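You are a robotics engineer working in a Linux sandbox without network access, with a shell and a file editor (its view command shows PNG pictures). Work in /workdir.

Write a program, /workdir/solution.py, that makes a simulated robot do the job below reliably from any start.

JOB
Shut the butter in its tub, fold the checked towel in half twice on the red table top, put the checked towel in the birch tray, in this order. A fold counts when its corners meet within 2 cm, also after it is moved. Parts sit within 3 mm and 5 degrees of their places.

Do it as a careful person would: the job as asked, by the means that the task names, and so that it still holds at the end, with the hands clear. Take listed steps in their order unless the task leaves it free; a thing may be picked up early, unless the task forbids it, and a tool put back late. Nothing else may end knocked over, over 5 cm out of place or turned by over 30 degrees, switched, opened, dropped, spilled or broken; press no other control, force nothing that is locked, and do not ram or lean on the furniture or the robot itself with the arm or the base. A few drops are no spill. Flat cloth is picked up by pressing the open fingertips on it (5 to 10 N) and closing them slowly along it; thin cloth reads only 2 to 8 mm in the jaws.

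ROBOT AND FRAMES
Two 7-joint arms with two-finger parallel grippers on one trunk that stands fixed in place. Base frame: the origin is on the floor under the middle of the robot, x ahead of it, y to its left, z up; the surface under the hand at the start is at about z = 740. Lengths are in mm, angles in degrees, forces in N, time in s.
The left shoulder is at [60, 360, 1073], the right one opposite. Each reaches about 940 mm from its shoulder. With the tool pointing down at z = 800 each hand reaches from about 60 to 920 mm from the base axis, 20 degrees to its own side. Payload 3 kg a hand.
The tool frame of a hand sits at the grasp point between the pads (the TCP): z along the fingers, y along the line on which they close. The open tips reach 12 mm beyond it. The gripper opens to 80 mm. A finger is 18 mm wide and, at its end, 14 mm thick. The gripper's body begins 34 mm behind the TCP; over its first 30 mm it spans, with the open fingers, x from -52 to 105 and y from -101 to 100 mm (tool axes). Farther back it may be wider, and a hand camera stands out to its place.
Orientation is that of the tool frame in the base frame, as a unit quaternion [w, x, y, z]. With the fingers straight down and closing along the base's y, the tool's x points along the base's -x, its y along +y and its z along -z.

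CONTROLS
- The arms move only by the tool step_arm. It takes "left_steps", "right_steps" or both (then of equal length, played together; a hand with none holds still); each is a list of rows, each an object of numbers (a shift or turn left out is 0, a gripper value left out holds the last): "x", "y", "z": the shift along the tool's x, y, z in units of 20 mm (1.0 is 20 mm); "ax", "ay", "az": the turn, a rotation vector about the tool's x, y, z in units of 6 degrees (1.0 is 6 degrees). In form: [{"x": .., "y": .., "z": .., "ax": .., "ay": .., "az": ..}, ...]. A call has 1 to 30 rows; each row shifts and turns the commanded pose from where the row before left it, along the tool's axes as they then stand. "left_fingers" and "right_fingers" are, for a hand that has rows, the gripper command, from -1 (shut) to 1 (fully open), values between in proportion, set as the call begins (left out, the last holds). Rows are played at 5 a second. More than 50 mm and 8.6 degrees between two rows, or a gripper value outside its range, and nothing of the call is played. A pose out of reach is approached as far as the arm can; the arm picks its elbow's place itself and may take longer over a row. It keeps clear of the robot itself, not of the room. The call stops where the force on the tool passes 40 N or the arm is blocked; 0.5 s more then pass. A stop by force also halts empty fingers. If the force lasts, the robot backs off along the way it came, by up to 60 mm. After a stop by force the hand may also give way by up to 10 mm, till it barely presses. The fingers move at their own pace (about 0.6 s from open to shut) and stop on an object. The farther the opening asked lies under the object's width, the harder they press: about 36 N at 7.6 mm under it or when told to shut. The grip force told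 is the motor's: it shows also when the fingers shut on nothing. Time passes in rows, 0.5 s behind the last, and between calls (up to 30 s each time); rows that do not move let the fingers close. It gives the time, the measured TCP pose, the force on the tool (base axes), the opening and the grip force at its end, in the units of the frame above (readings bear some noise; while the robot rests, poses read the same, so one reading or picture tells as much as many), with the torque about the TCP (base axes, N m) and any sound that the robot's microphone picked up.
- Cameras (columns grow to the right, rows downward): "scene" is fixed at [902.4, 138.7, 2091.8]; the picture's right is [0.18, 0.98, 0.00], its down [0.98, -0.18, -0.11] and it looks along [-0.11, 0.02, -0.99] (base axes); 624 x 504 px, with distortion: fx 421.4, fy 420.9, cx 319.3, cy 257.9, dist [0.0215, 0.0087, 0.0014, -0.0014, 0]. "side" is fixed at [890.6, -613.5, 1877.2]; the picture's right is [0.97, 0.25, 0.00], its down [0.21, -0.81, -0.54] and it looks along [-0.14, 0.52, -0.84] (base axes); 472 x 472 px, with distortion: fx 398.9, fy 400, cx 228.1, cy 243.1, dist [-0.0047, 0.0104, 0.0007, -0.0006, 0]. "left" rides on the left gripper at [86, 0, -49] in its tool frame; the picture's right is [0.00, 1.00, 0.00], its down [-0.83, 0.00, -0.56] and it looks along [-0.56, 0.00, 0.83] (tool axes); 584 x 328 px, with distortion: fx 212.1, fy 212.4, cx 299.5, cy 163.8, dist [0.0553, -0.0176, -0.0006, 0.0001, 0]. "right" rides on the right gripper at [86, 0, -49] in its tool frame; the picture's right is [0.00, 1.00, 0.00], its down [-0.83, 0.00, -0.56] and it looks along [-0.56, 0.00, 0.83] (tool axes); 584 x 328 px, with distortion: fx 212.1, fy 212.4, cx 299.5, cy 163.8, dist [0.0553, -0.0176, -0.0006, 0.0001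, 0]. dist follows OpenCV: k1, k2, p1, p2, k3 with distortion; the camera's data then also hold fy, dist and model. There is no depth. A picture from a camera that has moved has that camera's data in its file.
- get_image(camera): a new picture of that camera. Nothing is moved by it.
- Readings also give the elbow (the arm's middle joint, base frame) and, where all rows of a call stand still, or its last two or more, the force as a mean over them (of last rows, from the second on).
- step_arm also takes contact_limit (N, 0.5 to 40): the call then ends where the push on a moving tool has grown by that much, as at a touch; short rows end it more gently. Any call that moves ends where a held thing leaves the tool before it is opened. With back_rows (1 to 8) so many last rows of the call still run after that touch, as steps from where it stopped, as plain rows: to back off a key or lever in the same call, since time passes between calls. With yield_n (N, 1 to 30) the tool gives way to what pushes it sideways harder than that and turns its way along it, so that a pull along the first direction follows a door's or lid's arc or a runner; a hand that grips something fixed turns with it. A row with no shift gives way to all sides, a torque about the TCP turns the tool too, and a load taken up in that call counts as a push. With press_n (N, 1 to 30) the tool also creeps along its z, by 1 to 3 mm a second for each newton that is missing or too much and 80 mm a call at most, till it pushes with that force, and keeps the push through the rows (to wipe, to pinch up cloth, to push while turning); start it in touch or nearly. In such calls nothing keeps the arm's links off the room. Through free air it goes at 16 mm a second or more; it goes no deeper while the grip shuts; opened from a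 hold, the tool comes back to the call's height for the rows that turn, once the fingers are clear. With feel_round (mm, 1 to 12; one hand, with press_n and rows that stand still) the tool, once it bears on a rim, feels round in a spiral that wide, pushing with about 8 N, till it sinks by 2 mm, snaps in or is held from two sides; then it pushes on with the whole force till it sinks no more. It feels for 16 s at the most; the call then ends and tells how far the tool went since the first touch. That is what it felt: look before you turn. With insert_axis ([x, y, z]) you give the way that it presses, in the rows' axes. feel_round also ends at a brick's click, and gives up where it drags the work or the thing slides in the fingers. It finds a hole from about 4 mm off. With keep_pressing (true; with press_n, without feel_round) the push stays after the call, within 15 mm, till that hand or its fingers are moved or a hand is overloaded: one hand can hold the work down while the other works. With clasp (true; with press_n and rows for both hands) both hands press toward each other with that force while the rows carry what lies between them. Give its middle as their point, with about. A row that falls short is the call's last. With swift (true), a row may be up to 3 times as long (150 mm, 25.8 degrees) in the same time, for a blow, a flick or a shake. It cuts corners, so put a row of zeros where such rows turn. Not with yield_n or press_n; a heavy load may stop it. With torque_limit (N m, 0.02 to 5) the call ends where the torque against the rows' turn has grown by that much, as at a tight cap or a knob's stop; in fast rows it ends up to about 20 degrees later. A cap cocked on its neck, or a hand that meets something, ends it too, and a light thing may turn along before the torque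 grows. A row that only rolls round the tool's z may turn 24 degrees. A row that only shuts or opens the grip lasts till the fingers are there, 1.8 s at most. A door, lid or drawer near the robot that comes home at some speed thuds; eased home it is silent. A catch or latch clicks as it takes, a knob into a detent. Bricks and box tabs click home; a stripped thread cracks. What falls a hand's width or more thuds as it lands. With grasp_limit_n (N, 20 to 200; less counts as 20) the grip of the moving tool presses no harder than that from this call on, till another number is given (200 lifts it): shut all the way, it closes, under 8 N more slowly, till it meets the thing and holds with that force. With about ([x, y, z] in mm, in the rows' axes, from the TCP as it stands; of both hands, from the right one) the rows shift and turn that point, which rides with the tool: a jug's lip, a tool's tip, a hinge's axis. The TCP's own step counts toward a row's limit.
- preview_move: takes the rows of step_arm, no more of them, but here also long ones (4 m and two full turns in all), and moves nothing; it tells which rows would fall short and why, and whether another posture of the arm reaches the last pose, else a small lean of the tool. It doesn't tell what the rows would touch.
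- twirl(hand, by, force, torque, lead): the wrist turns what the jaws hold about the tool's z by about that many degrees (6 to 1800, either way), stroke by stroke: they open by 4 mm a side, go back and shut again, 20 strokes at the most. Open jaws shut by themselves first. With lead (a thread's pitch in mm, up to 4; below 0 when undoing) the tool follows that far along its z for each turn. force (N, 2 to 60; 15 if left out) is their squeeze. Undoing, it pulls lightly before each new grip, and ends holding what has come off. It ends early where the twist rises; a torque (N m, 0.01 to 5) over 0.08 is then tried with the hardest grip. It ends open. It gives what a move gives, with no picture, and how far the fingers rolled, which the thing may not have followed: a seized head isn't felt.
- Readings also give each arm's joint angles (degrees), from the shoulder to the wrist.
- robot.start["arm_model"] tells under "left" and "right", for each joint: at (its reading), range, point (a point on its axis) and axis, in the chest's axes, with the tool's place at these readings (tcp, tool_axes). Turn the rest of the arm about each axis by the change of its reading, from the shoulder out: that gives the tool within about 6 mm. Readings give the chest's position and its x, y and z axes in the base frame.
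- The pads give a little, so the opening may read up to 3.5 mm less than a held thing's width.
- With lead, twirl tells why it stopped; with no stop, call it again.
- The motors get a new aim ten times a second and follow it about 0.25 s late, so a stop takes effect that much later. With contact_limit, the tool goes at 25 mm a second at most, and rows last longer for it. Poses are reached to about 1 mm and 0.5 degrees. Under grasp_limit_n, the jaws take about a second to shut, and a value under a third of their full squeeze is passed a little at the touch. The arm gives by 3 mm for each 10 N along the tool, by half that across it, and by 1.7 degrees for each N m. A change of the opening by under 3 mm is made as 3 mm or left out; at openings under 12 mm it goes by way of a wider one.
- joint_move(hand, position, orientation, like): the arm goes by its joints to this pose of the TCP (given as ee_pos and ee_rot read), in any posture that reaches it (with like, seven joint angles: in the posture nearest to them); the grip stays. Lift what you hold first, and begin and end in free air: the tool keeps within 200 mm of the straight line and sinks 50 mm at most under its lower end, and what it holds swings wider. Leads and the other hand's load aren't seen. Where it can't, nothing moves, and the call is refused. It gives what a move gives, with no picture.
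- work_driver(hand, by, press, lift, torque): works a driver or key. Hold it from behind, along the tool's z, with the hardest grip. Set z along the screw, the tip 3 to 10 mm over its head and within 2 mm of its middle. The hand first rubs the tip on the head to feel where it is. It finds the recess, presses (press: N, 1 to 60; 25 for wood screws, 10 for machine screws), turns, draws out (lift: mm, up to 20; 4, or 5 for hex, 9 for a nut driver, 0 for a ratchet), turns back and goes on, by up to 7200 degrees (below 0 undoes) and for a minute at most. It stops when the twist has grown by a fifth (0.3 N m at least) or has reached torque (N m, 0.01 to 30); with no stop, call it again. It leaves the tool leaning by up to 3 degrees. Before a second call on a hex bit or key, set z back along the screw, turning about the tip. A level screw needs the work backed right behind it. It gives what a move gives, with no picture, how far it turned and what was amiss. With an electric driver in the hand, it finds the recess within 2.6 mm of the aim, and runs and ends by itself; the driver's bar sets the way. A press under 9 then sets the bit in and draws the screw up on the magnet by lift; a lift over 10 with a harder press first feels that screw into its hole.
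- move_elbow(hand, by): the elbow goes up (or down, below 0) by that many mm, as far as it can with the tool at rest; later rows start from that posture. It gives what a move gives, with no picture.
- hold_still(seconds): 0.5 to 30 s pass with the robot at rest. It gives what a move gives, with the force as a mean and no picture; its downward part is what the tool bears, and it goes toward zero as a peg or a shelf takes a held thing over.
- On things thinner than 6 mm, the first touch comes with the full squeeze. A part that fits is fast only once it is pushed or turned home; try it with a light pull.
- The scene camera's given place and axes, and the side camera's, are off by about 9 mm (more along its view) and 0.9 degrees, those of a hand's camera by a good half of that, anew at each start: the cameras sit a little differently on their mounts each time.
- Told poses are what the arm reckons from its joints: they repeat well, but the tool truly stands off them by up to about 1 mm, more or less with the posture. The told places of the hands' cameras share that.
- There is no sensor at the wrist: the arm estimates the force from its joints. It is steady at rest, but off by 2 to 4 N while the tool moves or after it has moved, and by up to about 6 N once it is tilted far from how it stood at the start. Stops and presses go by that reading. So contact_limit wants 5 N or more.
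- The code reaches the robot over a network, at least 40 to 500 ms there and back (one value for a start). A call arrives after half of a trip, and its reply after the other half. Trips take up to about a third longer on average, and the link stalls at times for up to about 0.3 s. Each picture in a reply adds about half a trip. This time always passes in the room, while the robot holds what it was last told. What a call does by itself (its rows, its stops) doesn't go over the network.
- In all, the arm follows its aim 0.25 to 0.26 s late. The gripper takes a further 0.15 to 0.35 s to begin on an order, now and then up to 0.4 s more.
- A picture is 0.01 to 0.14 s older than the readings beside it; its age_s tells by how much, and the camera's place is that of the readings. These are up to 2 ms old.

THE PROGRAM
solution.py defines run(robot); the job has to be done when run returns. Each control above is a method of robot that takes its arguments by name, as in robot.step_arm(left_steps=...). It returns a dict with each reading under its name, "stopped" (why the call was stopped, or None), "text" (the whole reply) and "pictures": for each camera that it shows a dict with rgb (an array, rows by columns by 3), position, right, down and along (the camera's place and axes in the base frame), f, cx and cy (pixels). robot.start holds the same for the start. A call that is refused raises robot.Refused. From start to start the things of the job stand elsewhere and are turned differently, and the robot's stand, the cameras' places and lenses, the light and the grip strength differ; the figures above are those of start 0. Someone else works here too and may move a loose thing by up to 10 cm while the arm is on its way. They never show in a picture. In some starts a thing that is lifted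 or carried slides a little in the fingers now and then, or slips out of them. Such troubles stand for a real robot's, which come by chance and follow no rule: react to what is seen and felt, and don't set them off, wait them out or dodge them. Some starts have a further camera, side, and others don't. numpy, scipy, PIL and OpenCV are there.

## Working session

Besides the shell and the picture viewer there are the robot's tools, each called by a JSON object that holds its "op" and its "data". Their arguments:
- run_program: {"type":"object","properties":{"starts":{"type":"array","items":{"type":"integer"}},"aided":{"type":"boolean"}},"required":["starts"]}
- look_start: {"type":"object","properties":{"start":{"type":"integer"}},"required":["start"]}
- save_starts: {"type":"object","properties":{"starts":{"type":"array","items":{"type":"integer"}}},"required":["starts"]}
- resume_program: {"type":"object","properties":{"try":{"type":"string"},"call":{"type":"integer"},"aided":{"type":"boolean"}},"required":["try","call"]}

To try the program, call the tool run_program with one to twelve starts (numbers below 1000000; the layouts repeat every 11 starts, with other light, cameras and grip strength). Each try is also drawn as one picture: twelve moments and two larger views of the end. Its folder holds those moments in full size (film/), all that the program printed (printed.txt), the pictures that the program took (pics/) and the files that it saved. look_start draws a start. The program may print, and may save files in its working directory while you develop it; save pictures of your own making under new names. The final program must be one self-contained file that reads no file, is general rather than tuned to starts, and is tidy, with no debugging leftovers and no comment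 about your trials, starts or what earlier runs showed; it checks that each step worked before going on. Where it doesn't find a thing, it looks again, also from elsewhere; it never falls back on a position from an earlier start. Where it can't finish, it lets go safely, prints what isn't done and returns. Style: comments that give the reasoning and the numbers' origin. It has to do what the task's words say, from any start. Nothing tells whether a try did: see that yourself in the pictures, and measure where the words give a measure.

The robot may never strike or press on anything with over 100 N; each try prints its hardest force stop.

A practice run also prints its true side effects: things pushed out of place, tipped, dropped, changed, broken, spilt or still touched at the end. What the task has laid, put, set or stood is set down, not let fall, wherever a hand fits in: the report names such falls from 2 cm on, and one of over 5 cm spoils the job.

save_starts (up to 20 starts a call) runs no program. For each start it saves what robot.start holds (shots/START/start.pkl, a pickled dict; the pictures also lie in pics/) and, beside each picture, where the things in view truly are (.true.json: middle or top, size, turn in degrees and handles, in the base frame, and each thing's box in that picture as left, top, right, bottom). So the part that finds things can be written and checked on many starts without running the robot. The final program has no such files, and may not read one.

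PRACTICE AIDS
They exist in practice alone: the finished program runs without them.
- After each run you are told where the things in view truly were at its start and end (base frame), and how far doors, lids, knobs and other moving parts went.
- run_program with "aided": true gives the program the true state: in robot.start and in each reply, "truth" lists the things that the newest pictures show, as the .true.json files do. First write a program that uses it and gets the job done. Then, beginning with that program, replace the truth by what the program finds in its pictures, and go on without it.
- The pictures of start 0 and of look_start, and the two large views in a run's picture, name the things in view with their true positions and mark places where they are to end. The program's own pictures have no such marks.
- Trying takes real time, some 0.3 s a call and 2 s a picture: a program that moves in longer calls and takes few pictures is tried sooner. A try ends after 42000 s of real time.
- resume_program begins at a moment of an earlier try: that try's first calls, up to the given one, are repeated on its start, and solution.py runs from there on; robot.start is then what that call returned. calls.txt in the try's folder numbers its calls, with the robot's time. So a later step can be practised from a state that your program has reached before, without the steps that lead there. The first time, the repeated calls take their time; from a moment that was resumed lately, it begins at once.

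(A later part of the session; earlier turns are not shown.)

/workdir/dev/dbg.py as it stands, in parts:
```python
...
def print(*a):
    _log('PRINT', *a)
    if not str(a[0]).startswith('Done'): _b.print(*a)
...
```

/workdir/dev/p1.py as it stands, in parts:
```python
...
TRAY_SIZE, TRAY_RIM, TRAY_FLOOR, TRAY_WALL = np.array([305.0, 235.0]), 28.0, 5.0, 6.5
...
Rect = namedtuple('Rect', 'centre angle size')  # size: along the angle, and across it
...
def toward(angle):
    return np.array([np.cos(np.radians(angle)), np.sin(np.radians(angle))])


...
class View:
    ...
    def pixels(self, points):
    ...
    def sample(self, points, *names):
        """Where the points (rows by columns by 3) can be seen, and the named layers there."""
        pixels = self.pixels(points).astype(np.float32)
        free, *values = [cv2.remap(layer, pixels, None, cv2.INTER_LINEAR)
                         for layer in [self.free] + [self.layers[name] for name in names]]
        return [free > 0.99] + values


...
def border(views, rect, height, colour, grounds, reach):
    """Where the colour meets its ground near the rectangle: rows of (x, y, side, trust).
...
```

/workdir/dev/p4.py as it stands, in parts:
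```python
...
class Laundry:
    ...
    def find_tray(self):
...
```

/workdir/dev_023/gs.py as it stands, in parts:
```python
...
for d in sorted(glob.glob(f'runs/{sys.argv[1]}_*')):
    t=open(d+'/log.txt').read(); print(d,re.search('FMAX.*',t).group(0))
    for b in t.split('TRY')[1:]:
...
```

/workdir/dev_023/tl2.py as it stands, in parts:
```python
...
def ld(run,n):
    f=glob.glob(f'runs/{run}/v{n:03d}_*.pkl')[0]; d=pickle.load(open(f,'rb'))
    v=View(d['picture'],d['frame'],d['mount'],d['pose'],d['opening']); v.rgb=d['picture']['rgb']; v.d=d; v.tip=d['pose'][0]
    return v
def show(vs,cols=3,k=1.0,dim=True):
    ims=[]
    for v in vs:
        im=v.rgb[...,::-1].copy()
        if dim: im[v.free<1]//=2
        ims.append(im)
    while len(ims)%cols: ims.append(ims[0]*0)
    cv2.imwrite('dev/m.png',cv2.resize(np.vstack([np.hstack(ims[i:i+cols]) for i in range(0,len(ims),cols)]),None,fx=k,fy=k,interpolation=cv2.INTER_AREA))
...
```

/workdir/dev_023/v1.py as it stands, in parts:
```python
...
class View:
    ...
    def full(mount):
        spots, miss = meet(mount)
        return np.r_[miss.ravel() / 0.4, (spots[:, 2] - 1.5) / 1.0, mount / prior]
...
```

```bash
cd /workdir; cat dev/tl2.py; ls runs/027_start21 | head -80 | tr '\n' ' '; grep -n "tray" runs/027_start*/log.txt | grep -v room_in | cut -c1-150 | awk -F: '{print $1, $3}' | sed 's/runs\/027_//; s/\/log.txt//' | head -70
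```

```text
import sys,time,glob,pickle
for k in (1,2,3,4): exec(open(f'dev/p{k}.py').read())
np.set_printoptions(precision=1,suppress=True,linewidth=200)
def ld(run,n):
    f=glob.glob(f'runs/{run}/v{n:03d}_*.pkl')[0]; d=pickle.load(open(f,'rb'))
    v=View(d['picture'],d['frame'],d['mount'],d['pose'],d['opening']); v.rgb=d['picture']['rgb']; v.d=d; v.tip=d['pose'][0]
    return v
def show(vs,cols=3,k=1.0,dim=True):
    ims=[]
    for v in vs:
        im=v.rgb[...,::-1].copy()
        if dim: im[v.free<1]//=2
        ims.append(im)
    while len(ims)%cols: ims.append(ims[0]*0)
    cv2.imwrite('dev/m.png',cv2.resize(np.vstack([np.hstack(ims[i:i+cols]) for i in range(0,len(ims),cols)]),None,fx=k,fy=k,interpolation=cv2.INTER_AREA))
def plan(v,lo,hi,z=3,step=.6):
    P=grid(lo,hi,step,z); px=v.pixels(P).astype(np.float32)
    return cv2.remap(v.rgb[...,::-1].copy(),px,None,cv2.INTER_CUBIC)[::-1,::-1]
calls.txt film film.png log.txt pics printed.txt solution.py v002_left.pkl v003_right.pkl v005_left.pkl v006_right.pkl v012_left.pkl v013_right.pkl v015_left.pkl v016_right.pkl v018_left.pkl v019_right.pkl v021_left.pkl v022_right.pkl v024_left.pkl v025_right.pkl v028_left.pkl v031_left.pkl v033_left.pkl v034_left.pkl v037_left.pkl v040_left.pkl v042_left.pkl v045_left.pkl v063_left.pkl v067_left.pkl v068_left.pkl v075_left.pkl v077_left.pkl v078_left.pkl v081_left.pkl v084_left.pkl v086_left.pkl v089_left.pkl v093_left.pkl v096_left.pkl v098_left.pkl v101_left.pkl v110_left.pkl v113_left.pkl v115_left.pkl v118_left.pkl v123_left.pkl v124_left.pkl v131_left.pkl v133_left.pkl v136_left.pkl v142_left.pkl v145_left.pkl v147_left.pkl v150_left.pkl v155_left.pkl v160_left.pkl v162_left.pkl v164_left.pkl v166_left.pkl v175_left.pkl v178_left.pkl v180_left.pkl v183_left.pkl v188_left.pkl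 v189_right.pkl v192_left.pkl v195_left.pkl v196_right.pkl v204_left.pkl v205_right.pkl v213_left.pkl v214_right.pkl v224_left.pkl v225_right.pkl v231_left.pkl v232_right.pkl v242_left.pkl v243_right.pkl start21 [188 233s] tray None 
start21 [189 233s] tray None 
start21 [192 236s] tray [ 257.6 -417.2] 1.4 [305. 235.] err [-3.1 -3.8]
start21 [196 240s] find_towel [270.1  -0.4] 0.2 [306.4 458.2] stray 3.3 true [[122, -231, 0], [420, -229, 0], [422, 227, 0], [114,
start21 [205 252s] find_towel [174.3   2.6] 0.7 [319.6 455.2] stray 2.0 true [[21, -230, 0], [338, -221, 0], [327, 230, 0], [11, 2
start21 [214 264s] find_towel [130.9   2.9] -0.3 [319.6 455.8] stray 2.3 true [[-20, -229, -13], [293, -222, 0], [288, 229, 0], [-
start21 [232 291s] find_towel [117.7   8.6] -1.8 [159.4 459.8] stray 1.9 true [[192, -223, 2], [197, -217, 0], [201, 234, 0], [204
start21 [243 309s] find_towel [197.2   1.2] 89.8 [159.  455.2] stray 0.9 true [[427, 76, 2], [422, 79, 0], [-22, 77, -17], [-24, 7
start21 [261 339s] find_towel [165.   -1.5] 91.8 [159.1 230.7] stray 0.8 true [[277, 79, 1], [272, 81, 0], [278, 79, 5], [278, 81
start21 [264 345s] tray [275.4 427.5] 11.2 [305. 235.] err [ 14.7 840.9]
start21 [276 364s] tray [275.7 427.7] 11.0 [305. 235.] err [ 15.1 841.1]
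start21 [288 381s] tray [275.5 423.5] 13.4 [305. 235.] err [ 14.8 836.8]
start21 [300 398s] tray [278.3 432.3] 8.9 [305. 235.] err [ 17.6 845.7]
start21 [312 416s] tray [276.8 428.8] 10.4 [305. 235.] err [ 16.2 842.2]
start21 [324 433s] tray [275.1 423.5] 13.5 [305. 235.] err [ 14.4 836.8]
start21 [334 450s] PRINT Stopped, because it went wrong 6 times. Not done
start22 [162 209s] tray None 
start22 [163 209s] tray [ 289.9 -400.1] -3.5 [304.2 236.9] err [4. 3.]
start22 [167 213s] find_towel [269.1  -7.2] 0.0 [305.4 455.5] stray 3.2 true [[119, -236, 1], [417, -237, 1], [423, 219, 1], [115,
start22 [176 225s] find_towel [172.9  -5.1] 0.8 [318.5 452.4] stray 1.8 true [[17, -236, 1], [334, -230, 1], [328, 221, 1], [12, 2
start22 [185 236s] find_towel [130.8  -4. ] 0.1 [318.5 451.1] stray 1.4 true [[-23, -233, -12], [290, -230, 1], [288, 221, 1], [-2
start22 [203 263s] find_towel [118.3   0.3] -1.7 [159.7 455.6] stray 2.0 true [[193, -228, 3], [193, -227, 1], [204, 223, 1], [205
start22 [214 280s] find_towel [196.9  -1.7] 89.2 [157.7 452.4] stray 0.7 true [[425, 71, 3], [424, 71, 1], [-22, 77, -13], [-25, 7
start22 [228 302s] find_towel [197.   -1.5] 89.1 [157.6 452.4] stray 0.7 true [[425, 71, 3], [424, 71, 1], [-25, 76, -14], [-27, 7
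start22 [240 318s] find_towel [234.3  -3.1] 89.6 [158.  452.4] stray 0.7 true [[460, 73, 3], [459, 72, 1], [7, 74, 1], [7, 75, 3]]
start22 [251 333s] find_towel [201.7   0.4] 89.7 [157.7 452.4] stray 0.9 true [[427, 77, 3], [426, 76, 1], [-22, 76, -12], [-24, 
start22 [262 348s] find_towel [198.5   0.1] 89.8 [157.7 452.4] stray 0.9 true [[423, 77, 3], [422, 77, 1], [-23, 77, -16], [-25, 
start22 [272 364s] find_towel [198.3  -0.1] 90.0 [157.5 452.4] stray 0.9 true [[423, 77, 3], [422, 77, 1], [-26, 76, -17], [-27, 
start22 [290 393s] find_towel [155.5  -1.6] 91.5 [157.3 230.1] stray 1.0 true [[255, 81, 3], [254, 80, 1], [270, 73, 3], [270, 76
start22 [293 398s] tray None 
start22 [294 398s] tray [ 289.7 -399.7] -3.4 [304.  236.9] err [3.8 3.4]
start22 [298 402s] find_towel [155.5  -2. ] 91.3 [157.3 230.6] stray 1.0 true [[255, 81, 3], [254, 80, 1], [270, 73, 3], [270, 76
start22 [309 421s] find_towel [159.3 -17.9] 238.8 [156.9 228.9] stray 1.6 true [[32, -37, 3], [33, -37, 1], [24, -24, 4], [22, -2
start22 [320 436s] find_towel [ 92.8 -20.9] 241.3 [157.3 224.8] stray 1.7 true [[-33, -43, -7], [-31, -42, -12], [-41, -29, -7], 
start22 [335 463s] tray [ 287.1 -402.4] -4.0 [306.8 235. ] err [1.2 0.7]
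start22 [344 482s] tray [ 288.4 -401. ] -3.2 [305.  236.1] err [2.4 2.1]
start22 [344 482s] PRINT Done
start30 [113 146s] tray None 
start30 [114 146s] tray [ 181.7 -372.4] 3.2 [305.  237.2] err [1.1 1.6]
start30 [118 151s] find_towel [270.   -6.9] 0.2 [305.3 457.5] stray 3.1 true [[120, -236, 1], [418, -236, 1], [424, 220, 1], [116,
start30 [127 164s] find_towel [173.1  -4.6] 1.1 [319.6 454.2] stray 1.5 true [[18, -236, 1], [336, -228, 1], [327, 223, 1], [11, 2
start30 [136 177s] find_towel [131.6  -3.3] 0.2 [319.6 452.5] stray 2.0 true [[-22, -233, -13], [291, -229, 1], [287, 223, 1], [-2
start30 [154 204s] find_towel [119.    0.9] -1.6 [160.1 457.5] stray 1.8 true [[193, -229, 2], [194, -226, 1], [201, 227, 1], [204
start30 [165 222s] find_towel [198.7  -0.8] 89.6 [157.8 454.2] stray 0.9 true [[427, 75, 2], [425, 76, 1], [-20, 77, -14], [-23, 7
start30 [183 253s] find_towel [166.4  -2.3] 93.0 [158.4 229.5] stray 1.0 true [[276, 82, 2], [274, 83, 1], [277, 80, 5], [278, 80,
start30 [186 257s] tray None 
start30 [187 257s] tray [ 181.  -372.4] 3.1 [305. 237.] err [0.5 1.6]
start30 [191 262s] find_towel [166.4  -2.4] 92.9 [157.6 229.6] stray 1.1 true [[276, 82, 2], [274, 83, 1], [277, 80, 5], [278, 80,
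start30 [202 282s] find_towel [159.7 -19.7] 238.0 [158.1 229.4] stray 1.0 true [[22, -27, 2], [23, -29, 1], [23, -25, 5], [22, -25
start30 [213 297s] find_towel [ 92.8 -19.6] 240.0 [158.1 228.2] stray 1.2 true [[-41, -32, -14], [-36, -34, -21], [-40, -30, -10],
start30 [228 324s] tray [ 181.5 -374.6] 2.7 [306.2 235. ] err [ 0.9 -0.6]
start30 [237 344s] tray [ 181.5 -373.2] 3.2 [305.2 236.9] err [1.  0.9]
start30 [237 344s] PRINT Done
start48 [107 158s] tray None 
start48 [108 158s] tray [ 216.3 -388.8] 13.9 [306.1 237.1] err [-1.2  1.1]
start48 [112 164s] find_towel [270.   -3.4] 0.3 [305.4 458.1] stray 3.7 true [[121, -233, 1], [419, -232, 1], [422, 224, 1], [114,
start48 [121 178s] find_towel [174.5  -0.8] 0.9 [319.3 454.9] stray 2.2 true [[20, -232, 1], [337, -225, 1], [329, 226, 1], [12, 2
start48 [130 191s] find_towel [131.3  -0.6] 0.1 [319.3 453.9] stray 2.2 true [[-21, -230, -13], [291, -227, 1], [288, 224, 1], [-2
start48 [148 222s] find_towel [117.7   6. ] -1.6 [159.4 457.9] stray 2.8 true [[191, -223, 3], [195, -221, 1], [201, 231, 1], [203
start48 [159 242s] find_towel [197.2  -0.7] 89.5 [158.4 454.9] stray 1.0 true [[425, 72, 3], [423, 75, 1], [-23, 77, -13], [-25, 7
start48 [177 277s] find_towel [164.5  -0.4] 93.0 [159.7 232.1] stray 1.0 true [[271, 81, 2], [269, 84, 1], [274, 83, 6], [275, 83,
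start48 [180 282s] tray None 
start48 [181 282s] tray [ 215.9 -388.9] 13.8 [306.2 237. ] err [-1.6  1. ]
start48 [185 288s] find_towel [164.4  -0.6] 93.1 [159.8 232.3] stray 1.0 true [[271, 81, 2], [269, 84, 1], [274, 83, 6], [275, 83,
start48 [196 309s] find_towel [160.1 -18.5] 238.2 [160.9 228.5] stray 1.4 true [[25, -26, 2], [25, -30, 1], [22, -26, 6], [21, -26
start48 [207 326s] find_towel [ 93.1 -17.9] 239.6 [161.3 226.3] stray 1.7 true [[-38, -29, -12], [-35, -32, -19], [-41, -29, -9], 
start48 [222 355s] tray [ 218.5 -389.5] 13.5 [303.9 235.4] err [1.  0.4]
start48 [231 377s] tray [ 216.4 -389.1] 13.9 [305.1 236.6] err [-1.2  0.8]
start48 [231 377s] PRINT Done
start49 [118 157s] tray None 
```

```bash
cd /workdir; cat > dev/t1.py <<'E'
exec(open('dev/tl2.py').read())
vs=[ld('027_start21',264),ld('027_start58',209),ld('027_start49',191),ld('027_start21',188),ld('027_start21',189),ld('027_start21',192)]
show(vs,cols=2,k=1.0,dim=False)
print(vs[0].d['truth'] and [(t['name'],t.get('centre',t.get('top'))) for t in vs[0].d['truth']])
E
python3 dev/t1.py
```

```text
[('butter tub', [853.0, 372.0, 770.0]), ('fluted butter pat', [850.0, 374.0, 770.0]), ('butter tub lid', [853.0, 372.0, 811.0]), ('checked towel', [679.0, -1.0, 744.0]), ('red table top', [820.0, -55.0, 740.0]), ('birch tray', [769.0, -416.0, 745.0]), ('round butter board', [590.0, 354.0, 744.0]), ('birch tray', [769.0, -416.0, 754.0])]
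```

View /workdir/dev/m.png

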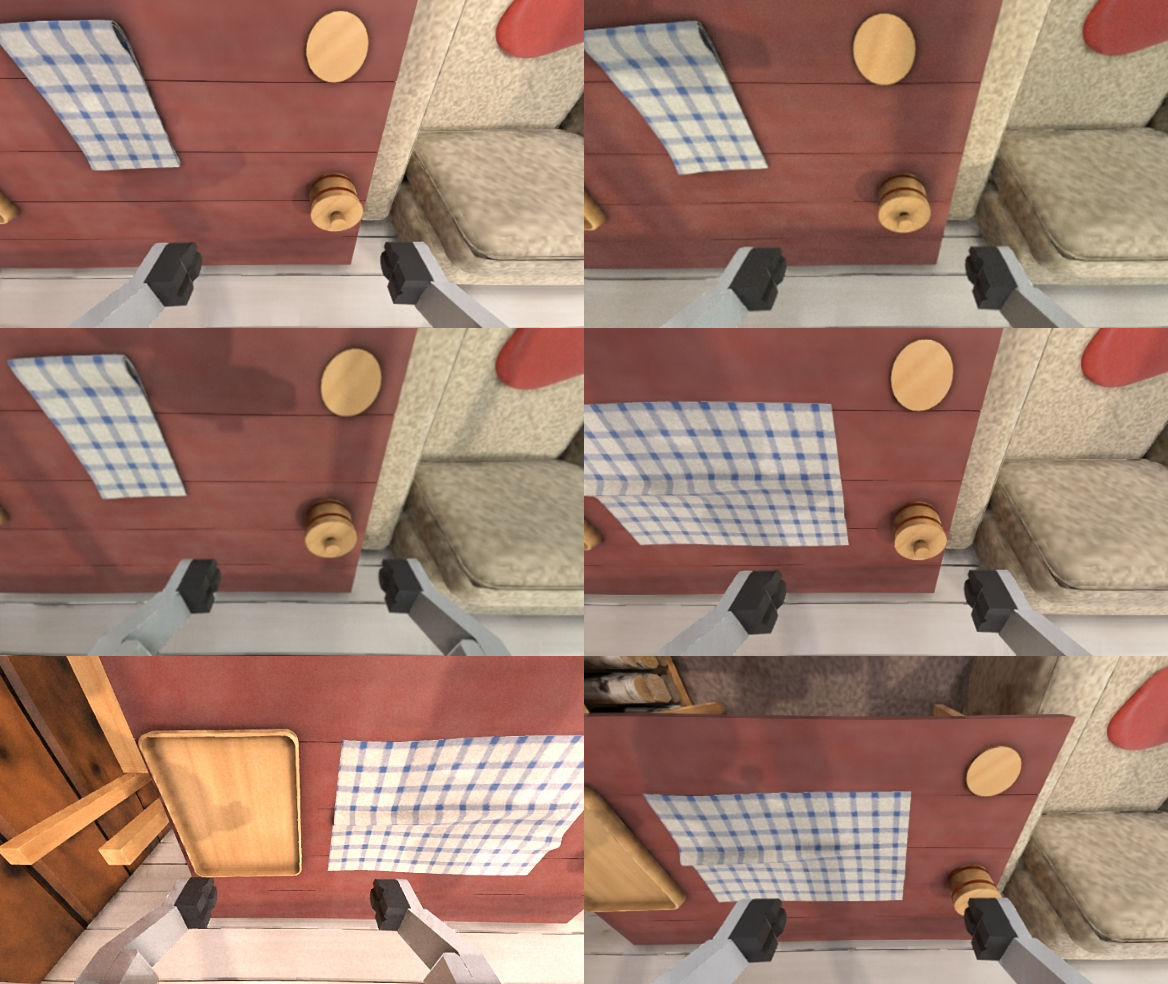

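```bash
cd /workdir; cat > dev/t1.py <<'E'
exec(open('dev/tl2.py').read())
v=ld('027_start21',189)
print(v.rgb[120:200:20,180:290:25].reshape(-1,3))
print(v.rgb[40,250], v.rgb[150,320], v.rgb[130,400])
ims=[v.rgb[...,::-1]]+[np.dstack([v.layers[k]*255]*3).astype(np.uint8) for k in ('wood','table','cloth','butter','blue')]
cv2.imwrite('dev/m.png',np.vstack([np.hstack(ims[i:i+2]) for i in (0,2,4)]))
E
python3 dev/t1.py; grep -h survey runs/027_start21/log.txt
```

```text
[[236 170 112]
 [255 202 130]
 [248 173 110]
 [255 198 129]
 [249 188 122]
 [215 152 100]
 [234 167 112]
 [254 186 120]
 [255 200 129]
 [255 203 133]
 [175 119  72]
 [234 168 113]
 [227 161 106]
 [253 194 128]
 [252 200 131]
 [255 196 149]
 [234 169 112]
 [255 183 118]
 [255 192 125]
 [252 193 127]]
[159  82  67] [184  97  83] [168 166 188]
[25 32s] survey [509.8  -1.8 741.1] -0.2 [309.6 -52. ] 0.0 [ 619.2 1010. ] {'left': array([ 3.4, -0. ,  3.5, -0.2,  0.4,  0.2]), 'right': array([  3. ,   2.5, -11.3,  -0.4,  -0.1,  -0.6])}
```

View /workdir/dev/m.png

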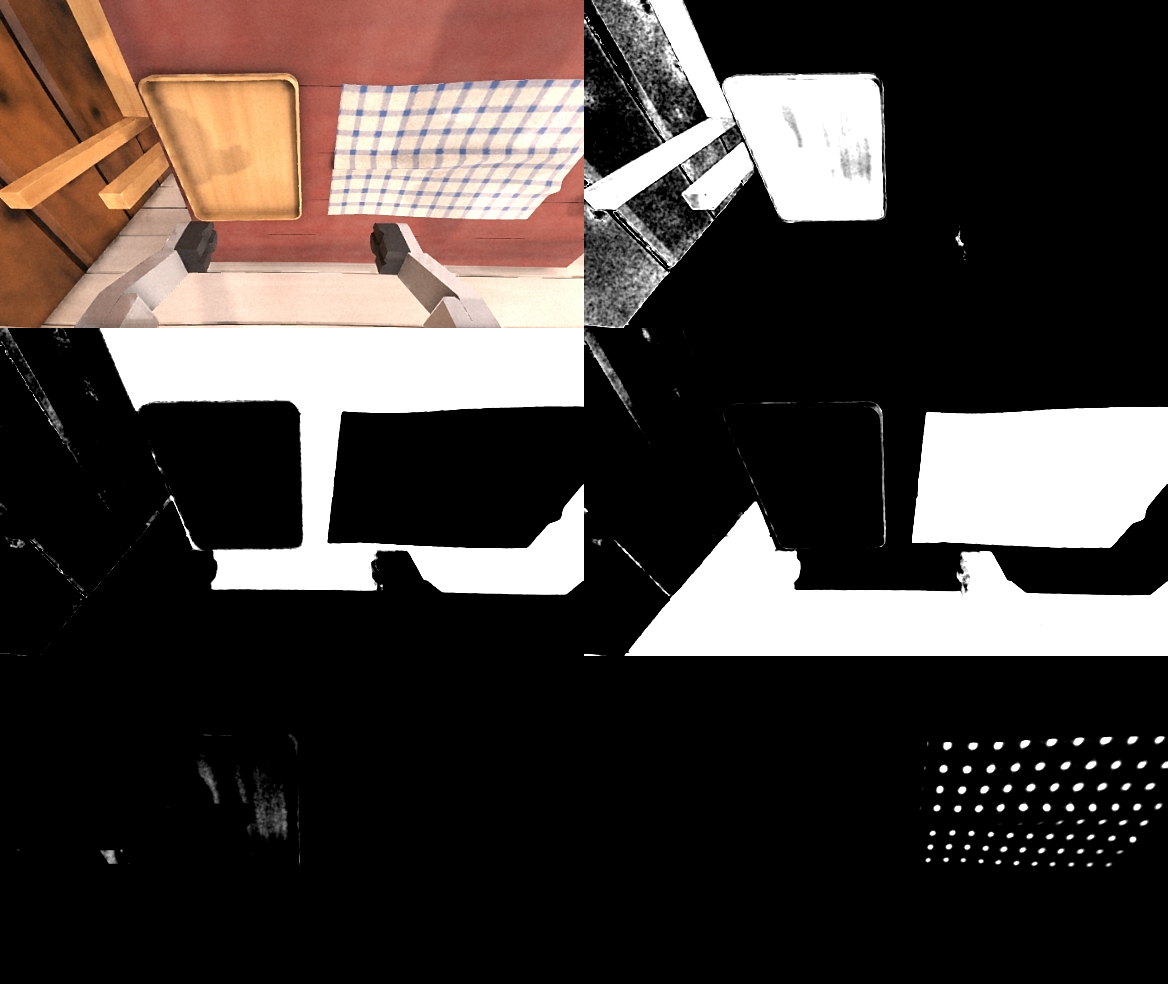

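```bash
cd /workdir; cat > dev/t1.py <<'E'
exec(open('dev/tl2.py').read())
v=ld('027_start21',189)
table=Rect(np.array([309.6,-52]),0.,np.array([619.2,1010.]))
_f=fit_rect
def fit_rect(*a):
    r=_f(*a); print('guess',a[1],'->',r); 
    b=border(a[0],r[0],*a[3:6],12)
    for s in range(4):
        p=b[b[:,2]==s]; 
        if len(p): 
            g=(p[:,:2]-r[0].centre)@toward(r[0].angle+90*s)-r[0].size[s%2]/2
            print(s,len(p),g.round(0),p[0,3])
    return r
print(find_tray([v],table))
print([t for t in v.d['truth'] if 'tray' in t['name']])
E
python3 dev/t1.py
```

```text
guess Rect(centre=array([ 260., -417.]), angle=2, size=array([305., 235.])) -> (None, inf)Traceback (most recent call last):
  File "/workdir/dev/t1.py", line 14, in <module>
    print(find_tray([v],table))
          ~~~~~~~~~^^^^^^^^^^^
  File "<string>", line 558, in find_tray
  File "/workdir/dev/t1.py", line 7, in fit_rect
    b=border(a[0],r[0],*a[3:6],12)
  File "<string>", line 450, in border
AttributeError: 'NoneType' object has no attribute 'size'
```

```bash
cd /workdir; cat > dev/t1.py <<'E'
exec(open('dev/tl2.py').read())
v=ld('027_start21',189)
g=Rect(np.array([260.,-417]),2,TRAY_SIZE)
b=border([v],g,TRAY_RIM,'wood',['table'],20); print(np.bincount(b[:,2].astype(int),minlength=4))
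for side in range(4):
    depth,length=np.roll(g.size,side); n=toward(g.angle+90*side)
    across=np.arange(-20,20,2.)
    P=g.centre+np.outer(depth/2+across,n); out=(v.place[:2]-g.centre)@n-depth/2
    P=np.c_[P,np.full(len(P),0 if out>0 else 28)][None]
    f,w,t=v.sample(P,'wood','table'); print(side,out); print(w.round(1)); print(t.round(1)); print(f*1)
px=v.pixels(np.array([[[260+152,-417,28.]]]))[0,0].astype(int); print(px)
print(v.rgb[px[1]-6:px[1]+7,px[0]])
E
python3 dev/t1.py
```

```text
[38  0 55  0]
0 -375.18571069241295
[[1.  1.  1.  1.  1.  1.  1.  1.  0.9 0.8 0.5 0.1 0.  0.  0.  0.  0.  0.  0.  0. ]]
[[0.  0.  0.  0.  0.  0.  0.  0.  0.  0.2 0.4 0.7 0.9 1.  1.  1.  1.  1.  1.  1. ]]
[[1 1 1 1 1 1 1 1 1 1 1 1 1 1 1 1 1 1 1 1]]
1 10.404492883253667
[[1.  1.  1.  1.  1.  1.  1.  1.  1.  1.  0.  0.1 0.6 0.  0.  0.  0.  0.  0.  0. ]]
[[0.  0.  0.  0.  0.  0.  0.  0.  0.  0.  0.  0.  0.  0.4 1.  1.  1.  1.  1.  1. ]]
[[1 1 1 1 1 1 1 1 1 1 1 1 1 1 1 1 1 1 1 1]]
2 70.18571069241295
[[1.  1.  1.  1.  1.  1.  0.9 1.  1.  0.7 0.1 0.  0.  0.  0.  0.  0.  0.  0.  0. ]]
[[0.  0.  0.  0.  0.  0.  0.  0.  0.  0.1 0.7 1.  1.  1.  1.  1.  1.  1.  1.  1. ]]
[[1 1 1 1 1 1 1 1 1 1 1 1 1 1 1 1 1 1 1 1]]
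3 -245.40449288325374
[[1.  1.  1.  1.  1.  1.  0.9 0.6 0.6 0.2 0.  0.6 0.9 1.  1.  1.  1.  1.  1.  1. ]]
[[0.  0.  0.  0.  0.  0.  0.  0.  0.  0.  0.1 0.  0.  0.  0.  0.  0.  0.  0.  0. ]]
[[1 1 1 1 1 1 1 1 1 1 1 1 1 1 1 1 1 1 1 1]]
[245 220]
[[200 132  79]
 [205 139  84]
 [212 142  89]
 [216 147  90]
 [217 148  89]
 [234 162 108]
 [224 147 108]
 [169  88  65]
 [171  91  73]
 [177  95  82]
 [182  98  81]
 [183 101  85]
 [183 100  87]]
```

```bash
cd /workdir; cat dev/ed.py; du -sh runs; ls -d runs/*/ | wc -l; for r in 023 024 025 026 027; do ls -d runs/${r}_* 2>/dev/null | tr '\n' ' '; echo; done; df -h /workdir | tail -1
```

```text
def sub(f,a,b):
    s=open(f).read(); assert s.count(a)==1,(f,a,s.count(a)); open(f,'w').write(s.replace(a,b))
def between(f,a,b,new):
    s=open(f).read(); i=s.index(a); j=s.index(b,i); open(f,'w').write(s[:i]+new+s[j:])
3.2G	runs
130
runs/023_start1 runs/023_start2 runs/023_start21 runs/023_start22 runs/023_start24 runs/023_start3 runs/023_start30 runs/023_start34 runs/023_start4 runs/023_start40 
runs/024_start1 
runs/025_start22 
runs/026_start1 
runs/027_start21 runs/027_start22 runs/027_start30 runs/027_start48 runs/027_start49 runs/027_start50 runs/027_start51 runs/027_start52 runs/027_start53 runs/027_start56 runs/027_start57 runs/027_start58 
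/dev/vda        252G  4.7G   77G   6% /
```

```bash
cd /workdir; grep -n "Done: fold the towel once" -A75 runs/027_start50/log.txt | cut -c1-260
```

```text
74:[222 298s] PRINT Done: fold the towel once.
75-[222 298s] slide [115.    1.8] 0.5 [159.6 456.8] by [83.4 -1.8] -94.5
76-[227 308s] press 9 [(array([115.8,   1.3,   1.9]), 8.8)]
77-[233 317s] measure [160.1   8.7] -78.0 [178.4 456.8] 5.9
78-[233 317s] find_towel [160.1   8.7] -78.0 [178.4 456.8] stray 5.9 true [[-21, -84, -10], [-18, -85, -10], [403, 26, 1], [403, 25, 3]] d01,32 3 2 d03,12 438 435
79-[233 317s] slide [160.1   8.7] -78.0 [159.6 456.8] by [38.4 -8.7] -16.0
80-[238 325s] press 9 [(array([161.7,   9.2,   2. ]), 9.1)]
81-[244 332s] measure [210.7  12.7] -86.1 [193.3 383.2] 5.1
82-[244 332s] find_towel [210.7  12.7] -86.1 [193.3 383.2] stray 5.1 true [[-4, -51, 2], [-1, -53, 1], [413, 25, 1], [414, 24, 3]] d01,32 3 2 d03,12 424 421
83-[244 332s] slide [210.7  12.7] -86.1 [159.6 456.8] by [-12.3 -12.7] -7.9
84-[249 340s] press 9 [(array([211.7,  12.4,   3.4]), 8.1)]
85-[255 346s] measure [202.6  -0. ] -90.3 [193.5 374.2] 5.6
86-[255 346s] find_towel [202.6  -0. ] -90.3 [193.5 374.2] stray 5.6 true [[-13, -47, 2], [-10, -49, 1], [403, 3, 1], [401, 3, 3]] d01,32 3 2 d03,12 417 416
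87-[256 351s] JOINT left [12.7, 19.6, 17.9, 162.2, -161.6, 77.8, 87.7] [448.3, 176.0, 823.8]
88-[256 351s] JOINT right [14.5, 19.6, 17.3, 161.6, -160.7, 77.4, 87.8] [449.2, -169.3, 824.5]
89-[256 351s]   tr fold2 [(array([-62.3, 174.1,  83.6]), 75.9), (array([ -61.4, -171.2,   84.3]), 75.9)] true [[-13, -47, 2], [-10, -49, 1], [403, 3, 1], [401, 3, 3]] d01,32 3 2 d03,12 417 416
90-[257 353s]   tr fold2 [(array([-75.7,  58.4,  -5.1]), 75.9), (array([-76.1, -56.8,  -4.2]), 75.9)] true [[-13, -47, 2], [-10, -49, 1], [403, 3, 1], [401, 3, 3]] d01,32 3 2 d03,12 417 416
91-[258 354s]   tr fold2 [(array([-5. , 59.4, -4.2]), 75.9), (array([ -5.3, -56.4,  -4.4]), 75.9)] true [[-13, -47, 2], [-10, -49, 1], [403, 3, 1], [401, 3, 3]] d01,32 3 2 d03,12 417 416
92-[259 355s]   tr fold2 [(array([-8.7, 58.6,  6.1]), 55.9), (array([ -8. , -56.6,   5.8]), 55.9)] true [[-13, -47, 2], [-10, -49, 1], [403, 3, 1], [401, 3, 3]] d01,32 3 2 d03,12 417 416
93-[260 356s]   tr fold2 [(array([-11.2,  59.2,   6. ]), 39.8), (array([-11.1, -55.8,   6.1]), 40.0)] true [[-13, -47, 2], [-10, -49, 1], [403, 3, 1], [401, 3, 3]] d01,32 3 2 d03,12 417 416
94-[261 358s]   tr fold2 [(array([-15.4,  58.3,   6.3]), 23.9), (array([-14.6, -56.1,   6.6]), 23.9)] true [[-13, -47, 2], [-10, -49, 1], [403, 3, 1], [401, 3, 3]] d01,32 3 2 d03,12 417 416
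95-[262 359s]   tr fold2 [(array([-19.8,  58.7,   6.3]), 0.0), (array([-18.7, -55.5,   6.9]), 2.1)] true [[-12, -46, 5], [-9, -48, 4], [403, 3, 1], [401, 3, 3]] d01,32 3 2 d03,12 416 415
96-[263 361s]   tr fold2 [(array([-19.8,  58.7,   6.3]), 0.0), (array([-18.8, -55.5,   6.8]), 2.1)] true [[-12, -46, 5], [-9, -48, 4], [403, 3, 1], [401, 3, 3]] d01,32 3 2 d03,12 416 415
97-[264 363s]   tr fold2 [(array([-19.8,  58.7,   6.3]), 75.4), (array([-18.9, -56.1,   6. ]), 75.9)] true [[-14, -47, 2], [-11, -48, 1], [403, 3, 1], [401, 3, 3]] d01,32 3 2 d03,12 418 417
98-[265 364s]   tr fold2 [(array([-76.7,  58.3,  62.8]), 75.4), (array([-76.4, -56.7,  63.2]), 75.9)] true [[-14, -47, 2], [-11, -48, 1], [403, 3, 1], [401, 3, 3]] d01,32 3 2 d03,12 418 417
99-[266 366s]   tr fold2 [(array([-76.7,  58.5, 113.3]), 75.4), (array([-77. , -57. , 112.9]), 75.9)] true [[-14, -47, 2], [-11, -48, 1], [403, 3, 1], [401, 3, 3]] d01,32 3 2 d03,12 418 417
100-[267 369s]   tr fold2 [(array([202. , 150.7, 292.4]), 79.6), (array([ 203.7, -149.5,  292.6]), 80.1)] true [[-14, -47, 2], [-11, -48, 1], [403, 3, 1], [401, 3, 3]] d01,32 3 2 d03,12 418 417
101-[269 369s] measure [202.8   0.1] -90.4 [192.9 374.9] 5.7
102-[269 369s] find_towel [202.8   0.1] -90.4 [192.9 374.9] stray 5.7 true [[-14, -47, 2], [-11, -48, 1], [403, 3, 1], [401, 3, 3]] d01,32 3 2 d03,12 418 417
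103-[269 369s] slide [202.8   0.1] -90.4 [192.9 374.9] by [0. 0.] 0
104-[270 370s]   tr fold2 [(array([201.9, 150.8, 292. ]), 79.6)] true [[-14, -47, 2], [-11, -48, 1], [403, 3, 1], [401, 3, 3]] d01,32 3 2 d03,12 418 417
105-[271 372s]   tr fold2 [(array([108.3, 320. , 291.8]), 79.6)] true [[-14, -47, 2], [-11, -48, 1], [403, 3, 1], [401, 3, 3]] d01,32 3 2 d03,12 418 417
106-[272 375s]   tr fold2 [(array([203.1,   1. ,  32.5]), 80.1)] true [[-14, -47, 2], [-11, -48, 1], [403, 3, 1], [401, 3, 3]] d01,32 3 2 d03,12 418 417
107-[273 376s]   tr fold2 [(array([203.2,   1. ,  16.3]), 79.8)] true [[-14, -47, 2], [-11, -48, 1], [402, 3, 1], [397, -1, 3]] d01,32 3 6 d03,12 413 416
108-[274 378s]   tr fold2 [(array([203.7,   1. ,  16. ]), 79.8)] true [[-14, -47, 2], [-11, -48, 1], [402, 3, 1], [398, -1, 3]] d01,32 3 6 d03,12 414 416
109-[274 378s] press 9 [(array([203.8,   0.3,   4. ]), 8.4)]
110-[275 379s]   tr fold2 [(array([203.4,   1. ,  16.4]), 79.8)] true [[-14, -47, 2], [-11, -48, 1], [402, 3, 1], [397, -1, 3]] d01,32 3 6 d03,12 413 416
111-[276 380s]   tr fold2 [(array([203.7,   0.8, 117.3]), 80.1)] true [[-14, -47, 2], [-11, -48, 1], [402, 3, 1], [398, 0, 3]] d01,32 3 5 d03,12 414 416
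112-[276 380s] PRINT Setback: the fingers missed the towel's edge.
113-[281 385s] measure [202.2   0.1] -90.0 [194.7 373.5] 5.6
114-[281 385s] find_towel [202.2   0.1] -90.0 [194.7 373.5] stray 5.6 true [[-14, -47, 2], [-11, -48, 1], [402, 3, 1], [398, 0, 3]] d01,32 3 5 d03,12 414 416
115-[282 390s] JOINT left [11.0, 19.9, 20.0, 161.9, -160.9, 77.9, 87.1] [448.6, 172.9, 824.3]
116-[282 390s] JOINT right [16.1, 20.0, 16.0, 161.3, -160.1, 77.9, 87.9] [449.8, -169.8, 822.9]
117-[282 390s]   tr fold2 [(array([-62. , 171. ,  84.1]), 75.4), (array([ -60.8, -171.7,   82.7]), 75.9)] true [[-14, -47, 2], [-11, -48, 1], [402, 3, 1], [398, 0, 3]] d01,32 3 5 d03,12 414 416
118-[283 391s]   tr fold2 [(array([-76.1,  57.3,  -3.3]), 75.4), (array([-76.1, -58.4,  -4. ]), 75.9)] true [[-14, -47, 2], [-11, -48, 1], [402, 3, 1], [398, 0, 3]] d01,32 3 5 d03,12 414 416
119-[284 393s]   tr fold2 [(array([-5.5, 58.4, -4.3]), 75.4), (array([ -5.1, -57.3,  -3.9]), 75.9)] true [[-14, -47, 2], [-11, -48, 1], [402, 3, 1], [398, 0, 3]] d01,32 3 5 d03,12 414 416
120-[285 394s]   tr fold2 [(array([-8. , 56.9,  6.2]), 55.4), (array([ -7.8, -57.7,   5.7]), 55.9)] true [[-14, -47, 2], [-11, -48, 1], [402, 3, 1], [398, 0, 3]] d01,32 3 5 d03,12 414 416
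121-[286 396s]   tr fold2 [(array([-11.5,  57.1,   5.6]), 39.5), (array([-10.4, -56.6,   6.6]), 40.0)] true [[-14, -47, 2], [-11, -48, 1], [402, 3, 1], [398, 0, 3]] d01,32 3 5 d03,12 414 416
122-[287 397s]   tr fold2 [(array([-15.3,  57.9,   6.2]), 23.4), (array([-15.5, -57.8,   5.4]), 23.9)] true [[-14, -47, 2], [-11, -48, 1], [402, 3, 1], [398, 0, 3]] d01,32 3 5 d03,12 414 416
123-[288 399s]   tr fold2 [(array([-19.9,  58. ,   6.5]), 0.0), (array([-18.8, -57.6,   6.6]), 1.8)] true [[-15, -46, 5], [-11, -48, 4], [402, 3, 1], [398, 0, 3]] d01,32 4 5 d03,12 415 416
124-[289 400s]   tr fold2 [(array([-19.9,  58. ,   6.5]), 0.0), (array([-18.8, -57.6,   6.6]), 1.8)] true [[-15, -46, 5], [-11, -48, 4], [402, 3, 1], [398, 0, 3]] d01,32 4 5 d03,12 415 416
125-[290 402s]   tr fold2 [(array([-19.8,  57.9,   6.5]), 76.2), (array([-18.8, -57.7,   6.4]), 76.4)] true [[-15, -47, 2], [-12, -49, 1], [402, 3, 1], [398, 0, 3]] d01,32 3 5 d03,12 415 417
126-[291 404s]   tr fold2 [(array([-76.5,  56.6,  62.4]), 76.2), (array([-76.5, -57.4,  62.6]), 76.4)] true [[-15, -47, 2], [-12, -49, 1], [402, 3, 1], [398, 0, 3]] d01,32 3 5 d03,12 415 417
127-[292 405s]   tr fold2 [(array([-77.1,  57.3, 113.2]), 76.2), (array([-76.5, -57.3, 113.1]), 76.4)] true [[-15, -47, 2], [-12, -49, 1], [402, 3, 1], [398, 0, 3]] d01,32 3 5 d03,12 415 417
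128-[293 408s]   tr fold2 [(array([203. , 149.8, 291.5]), 80.1), (array([ 203.3, -149.3,  292.4]), 80.1)] true [[-15, -47, 2], [-12, -49, 1], [402, 3, 1], [398, 0, 3]] d01,32 3 5 d03,12 415 417
129-[295 408s] measure [202.    0.1] -90.0 [194.7 374.3] 5.6
130-[295 408s] find_towel [202.    0.1] -90.0 [194.7 374.3] stray 5.6 true [[-15, -47, 2], [-12, -49, 1], [402, 3, 1], [398, 0, 3]] d01,32 3 5 d03,12 415 417
131-[295 408s] slide [202.    0.1] -90.0 [194.7 374.3] by [0. 0.] 0
132-[296 410s]   tr fold2 [(array([203. , 149.9, 291.5]), 80.1)] true [[-15, -47, 2], [-12, -49, 1], [402, 3, 1], [398, 0, 3]] d01,32 3 5 d03,12 415 417
133-[297 412s]   tr fold2 [(array([107.6, 320.8, 292.4]), 80.1)] true [[-15, -47, 2], [-12, -49, 1], [402, 3, 1], [398, 0, 3]] d01,32 3 5 d03,12 415 417
134-[298 415s]   tr fold2 [(array([201.6,  -0.3,  30.9]), 80.1)] true [[-15, -47, 2], [-12, -49, 1], [402, 3, 1], [398, 0, 3]] d01,32 3 5 d03,12 415 417
135-[299 416s]   tr fold2 [(array([202.8,   1.3,  16. ]), 80.1)] true [[-15, -47, 2], [-12, -49, 1], [402, 3, 1], [396, -1, 3]] d01,32 3 7 d03,12 413 417
136-[300 417s]   tr fold2 [(array([203.5,   1.5,  15.5]), 79.8)] true [[-15, -47, 2], [-12, -49, 1], [402, 3, 1], [396, -1, 3]] d01,32 3 7 d03,12 413 417
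137-[300 417s] press 9 [(array([203.7,   0.8,   3.5]), 9.3)]
138-[301 419s]   tr fold2 [(array([203.1,   1.4,  15.9]), 80.1)] true [[-15, -47, 2], [-12, -49, 1], [402, 3, 1], [396, -2, 3]] d01,32 3 8 d03,12 413 417
139-[302 420s]   tr fold2 [(array([203. ,   0. , 116.2]), 80.1)] true [[-15, -47, 2], [-12, -49, 1], [402, 3, 1], [397, -1, 3]] d01,32 3 6 d03,12 414 417
140-[302 420s] PRINT Setback: the fingers missed the towel's edge.
141-[307 425s] measure [202.7   0.2] -89.8 [196.8 374.8] 5.5
142-[307 425s] find_towel [202.7   0.2] -89.8 [196.8 374.8] stray 5.5 true [[-15, -47, 2], [-12, -49, 1], [402, 3, 1], [397, -1, 3]] d01,32 3 6 d03,12 414 417
143-[307 425s] slide [202.7   0.2] -89.8 [159.6 456.8] by [-4.3 -0.2] -0.2
144-[312 434s] press 9 [(array([204.2,  -0.4,   3.1]), 8.4)]
145-[318 441s] measure [202.1  -0.2] -89.8 [196.6 373.8] 5.5
146-[318 441s] find_towel [202.1  -0.2] -89.8 [196.6 373.8] stray 5.5 true [[-15, -47, 2], [-12, -49, 1], [402, 3, 1], [396, 0, 3]] d01,32 3 6 d03,12 413 417
147-[319 445s] JOINT left [12.1, 20.1, 18.9, 161.7, -161.1, 78.0, 87.3] [449.5, 173.2, 823.1]
148-[319 445s] JOINT right [16.5, 19.8, 15.3, 161.5, -160.8, 77.6, 88.9] [449.3, -170.7, 822.9]
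149-[319 445s]   tr fold2 [(array([-61.1, 171.3,  82.9]), 75.9), (array([ -61.3, -172.6,   82.7]), 75.9)] true [[-15, -47, 2], [-12, -49, 1], [402, 3, 1], [396, 0, 3]] d01,32 3 6 d03,12 413 417
```

```bash
cd /workdir; sed -n 1,75p runs/027_start50/log.txt | grep -v "  tr " | cut -c1-260; cat > dev/t1.py <<'E'
exec(open('dev/tl2.py').read())
vs=[ld('027_start50',n) for n in (221,222,232,233,254,255)]
show(vs,cols=2,k=1.0,dim=False)
E
python3 dev/t1.py
```

```text
[8 12s] STOP stopped in row 16 (left hand): the force on the to [('left', [569.0, 24.5, 752.3], [0.5, 0.2, -0.6])]
[9 14s] press 10 [(array([569.1,  24.5,   0.2]), 8.3)]
[25 33s] survey [510.6   1.9 740.2] 0.21 [309.1 -57.9] 0.0 [ 618.1 1011.3] {'left': array([-0.9, -2.4, -5.1,  0.1, -0.1, -0.5]), 'right': array([ 4.7, -1.8, -9.5, -0.1, -0.5,  0.2])}
[33 45s] inspect tub [354.2 337.7   0. ] sc 0.63 tilt 0.0 err [-1.4  0.9  0.2] ttilt 0
[34 45s] butter_in_tub False
[42 54s] inspect butter [ 82.1 325.3   8.2] sc 0.55 tilt 0.0 err [-0.5  0.5  0.4] ttilt 0
[45 58s] in_hand butter [  0.   -0.5 -23. ] true (array([  1.2,  -0.4, -23.4]), 0)
[59 77s] close_on_butter 41.9 4.8
[61 79s] holds_butter True g 4.8 true [  1.   -0.3 -22.9]
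[64 83s] holds_butter True g 5.4 true [  1.2   0.4 -24.2]
[65 83s] tub_below tub [437.7 298.2   0. ] sc 0.30 tilt 0.0 err [-0.8  1.7  0.2] ttilt 0
[65 83s] PRINT Setback: the tub has been moved out of sight or reach.
[66 83s] holds_butter True g 5.4 true [  1.2   0.4 -24.2]
[70 89s] holds_butter True g 4.2 true [  1.5  -0.  -23.7]
[71 93s] STOP stopped in row 3 (left hand): the force on the too [('left', [589.7, 326.9, 783.2], [-1.6, -0.3, 1.1])]
[82 107s] inspect tub [437.5 298.    0. ] sc 0.58 tilt 0.0 err [-1.   1.5  0.2] ttilt 0
[86 121s] GO 2 [('left', array([161. , 317.3,  52. ]))]
[92 126s] inspect tub None true [306.4 283.   -0.2]
[100 134s] inspect tub [305.7 284.    0. ] sc 0.57 tilt 0.0 err [-0.7  1.   0.2] ttilt 0
[101 134s] butter_in_tub False
[109 143s] inspect butter [ 82.1 325.5   8.5] sc 0.55 tilt 0.0 err [-0.4  0.6  0.7] ttilt 0
[112 147s] in_hand butter [ -3.    0.2 -23. ] true (array([  0.6,  -0.8, -23.7]), 0)
[124 168s] close_on_butter 42.1 4.9
[126 170s] holds_butter True g 4.6 true [  0.9  -0.7 -23.9]
[129 174s] holds_butter True g 4.7 true [  0.8  -0.  -23.7]
[130 174s] tub_below tub [305.6 284.    0. ] sc 0.60 tilt 0.0 err [-0.8  1.   0.2] ttilt 0
[139 186s] inspect tub [305.  285.2   0. ] sc 0.61 tilt 0.0 err [-1.4  1.3  0.2] ttilt 0
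[140 186s] butter_in_tub True
[140 186s] PRINT Done: put the butter in the tub.
[148 195s] inspect lid [177.1 288.9   0.3] sc 0.85 tilt 0.4 err [-0.4  0.4  0.5] ttilt 0
[151 200s] in_hand lid [ -1.1  -0.  -20.1] true (array([ -0. ,  -0.5, -21.4]), 0)
[156 207s] tub_below tub [305.2 285.2   0. ] sc 0.55 tilt 0.0 err [-1.3  1.3  0.2] ttilt 0
[157 207s] in_hand lid [  1.5   1.3 -23.6] true (array([  1. ,  -0. , -21.3]), 0)
[160 212s] STOP stopped in row 2 (left hand): the force on the too [('left', [814.5, 288.4, 826.4], [-1.3, 0.0, 2.8])]
[161 213s] press 12 [(array([305.5, 285.2,  74.2]), 10.9)]
[167 219s] inspect lid [305.  285.9  52.1] sc 0.64 tilt 3.9 err [-0.4  0.9 -0.7] ttilt 0
[170 223s] in_hand lid [  1.7   0.3 -31.6] true (array([  0.7,  -0.7, -20.3]), 0)
[171 226s] press 15 [(array([305.3, 285.8,  68.1]), 14.1)]
[172 227s] press_lid True
[172 227s] PRINT Done: shut the tub.
[175 230s] tray [282.9 180.3] -87.0 [305. 235.] err [ 58.9 543. ]
[179 235s] measure [270.  -7.] -0.0 [305.9 460.7] 3.6
[179 235s] find_towel [270.  -7.] -0.0 [305.9 460.7] stray 3.6 true [[120, -235, 1], [418, -235, 1], [423, 221, 1], [115, 222, 1]] d01,32 298 308 d03,12 457 456
[179 235s] slide [270.  -7.] -0.0 [305.9 460.7] by [-105.    0.] 0.0
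[182 241s] press 9 [(array([167.5, 146.5,   1.5]), 8.4), (array([ 167.2, -161.1,    1.9]), 9.3)]
[188 247s] measure [173.2  -4.4] 0.8 [319.1 456.8] 2.1
[188 247s] find_towel [173.2  -4.4] 0.8 [319.1 456.8] stray 2.1 true [[18, -235, 1], [335, -228, 1], [327, 223, 1], [11, 221, 1]] d01,32 317 316 d03,12 456 451
[188 247s] slide [173.2  -4.4] 0.8 [319.1 456.8] by [-43.7   0. ] -0.8
[190 252s] STOP stopped in row 3 (right hand): the force on the to [('left', [571.6, 148.0, 754.4], [-1.3, 0.5, 1.0]), ('right', [577.7, -157.2, 754.2], [-3.2, -2.2, 1.1])]
[190 252s] PRINT Setback: a move was stopped: stopped in row 3 (right hand): the force on the tool passed its limit at 50 N (the readings are from after the stop); the commanded pose is now the measured one.
[195 258s] measure [172.9  -4.6] 0.8 [318.9 456.8] 2.0
[195 258s] find_towel [172.9  -4.6] 0.8 [318.9 456.8] stray 2.0 true [[19, -234, 1], [335, -228, 1], [327, 223, 1], [11, 221, 1]] d01,32 316 316 d03,12 455 451
[195 258s] slide [172.9  -4.6] 0.8 [319.1 456.8] by [-43.4   0. ] -0.8
[198 264s] press 9 [(array([ 61.1, 146.1,   1.4]), 9.0), (array([  66.2, -158. ,    1.8]), 10.0)]
[204 270s] measure [132.7  -3.2] 0.2 [319.1 455.9] 1.9
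[204 270s] find_towel [132.7  -3.2] 0.2 [319.1 455.9] stray 1.9 true [[-20, -232, -12], [293, -228, 1], [288, 224, 1], [-26, 222, -10]] d01,32 313 314 d03,12 454 452
[212 284s] grip_edge [2.1, 1.8]
[215 288s] measure [144.6   1. ] 0.9 [ 95.7 452.7] 0.9
[215 288s] far_side [194.1   1.9] 1.4 true [[30, -231, 155], [199, -222, 1], [188, 225, 1], [31, 222, 161]] d01,32 228 224 d03,12 453 447
[222 298s] measure [115.    1.8] 0.5 [159.7 460.6] 1.9
[222 298s] find_towel [115.    1.8] 0.5 [159.7 460.6] stray 1.9 true [[198, -225, 2], [199, -222, 1], [190, 229, 1], [191, 230, 3]] d01,32 3 2 d03,12 455 451
[222 298s] PRINT Done: fold the towel once.
[222 298s] slide [115.    1.8] 0.5 [159.6 456.8] by [83.4 -1.8] -94.5
```

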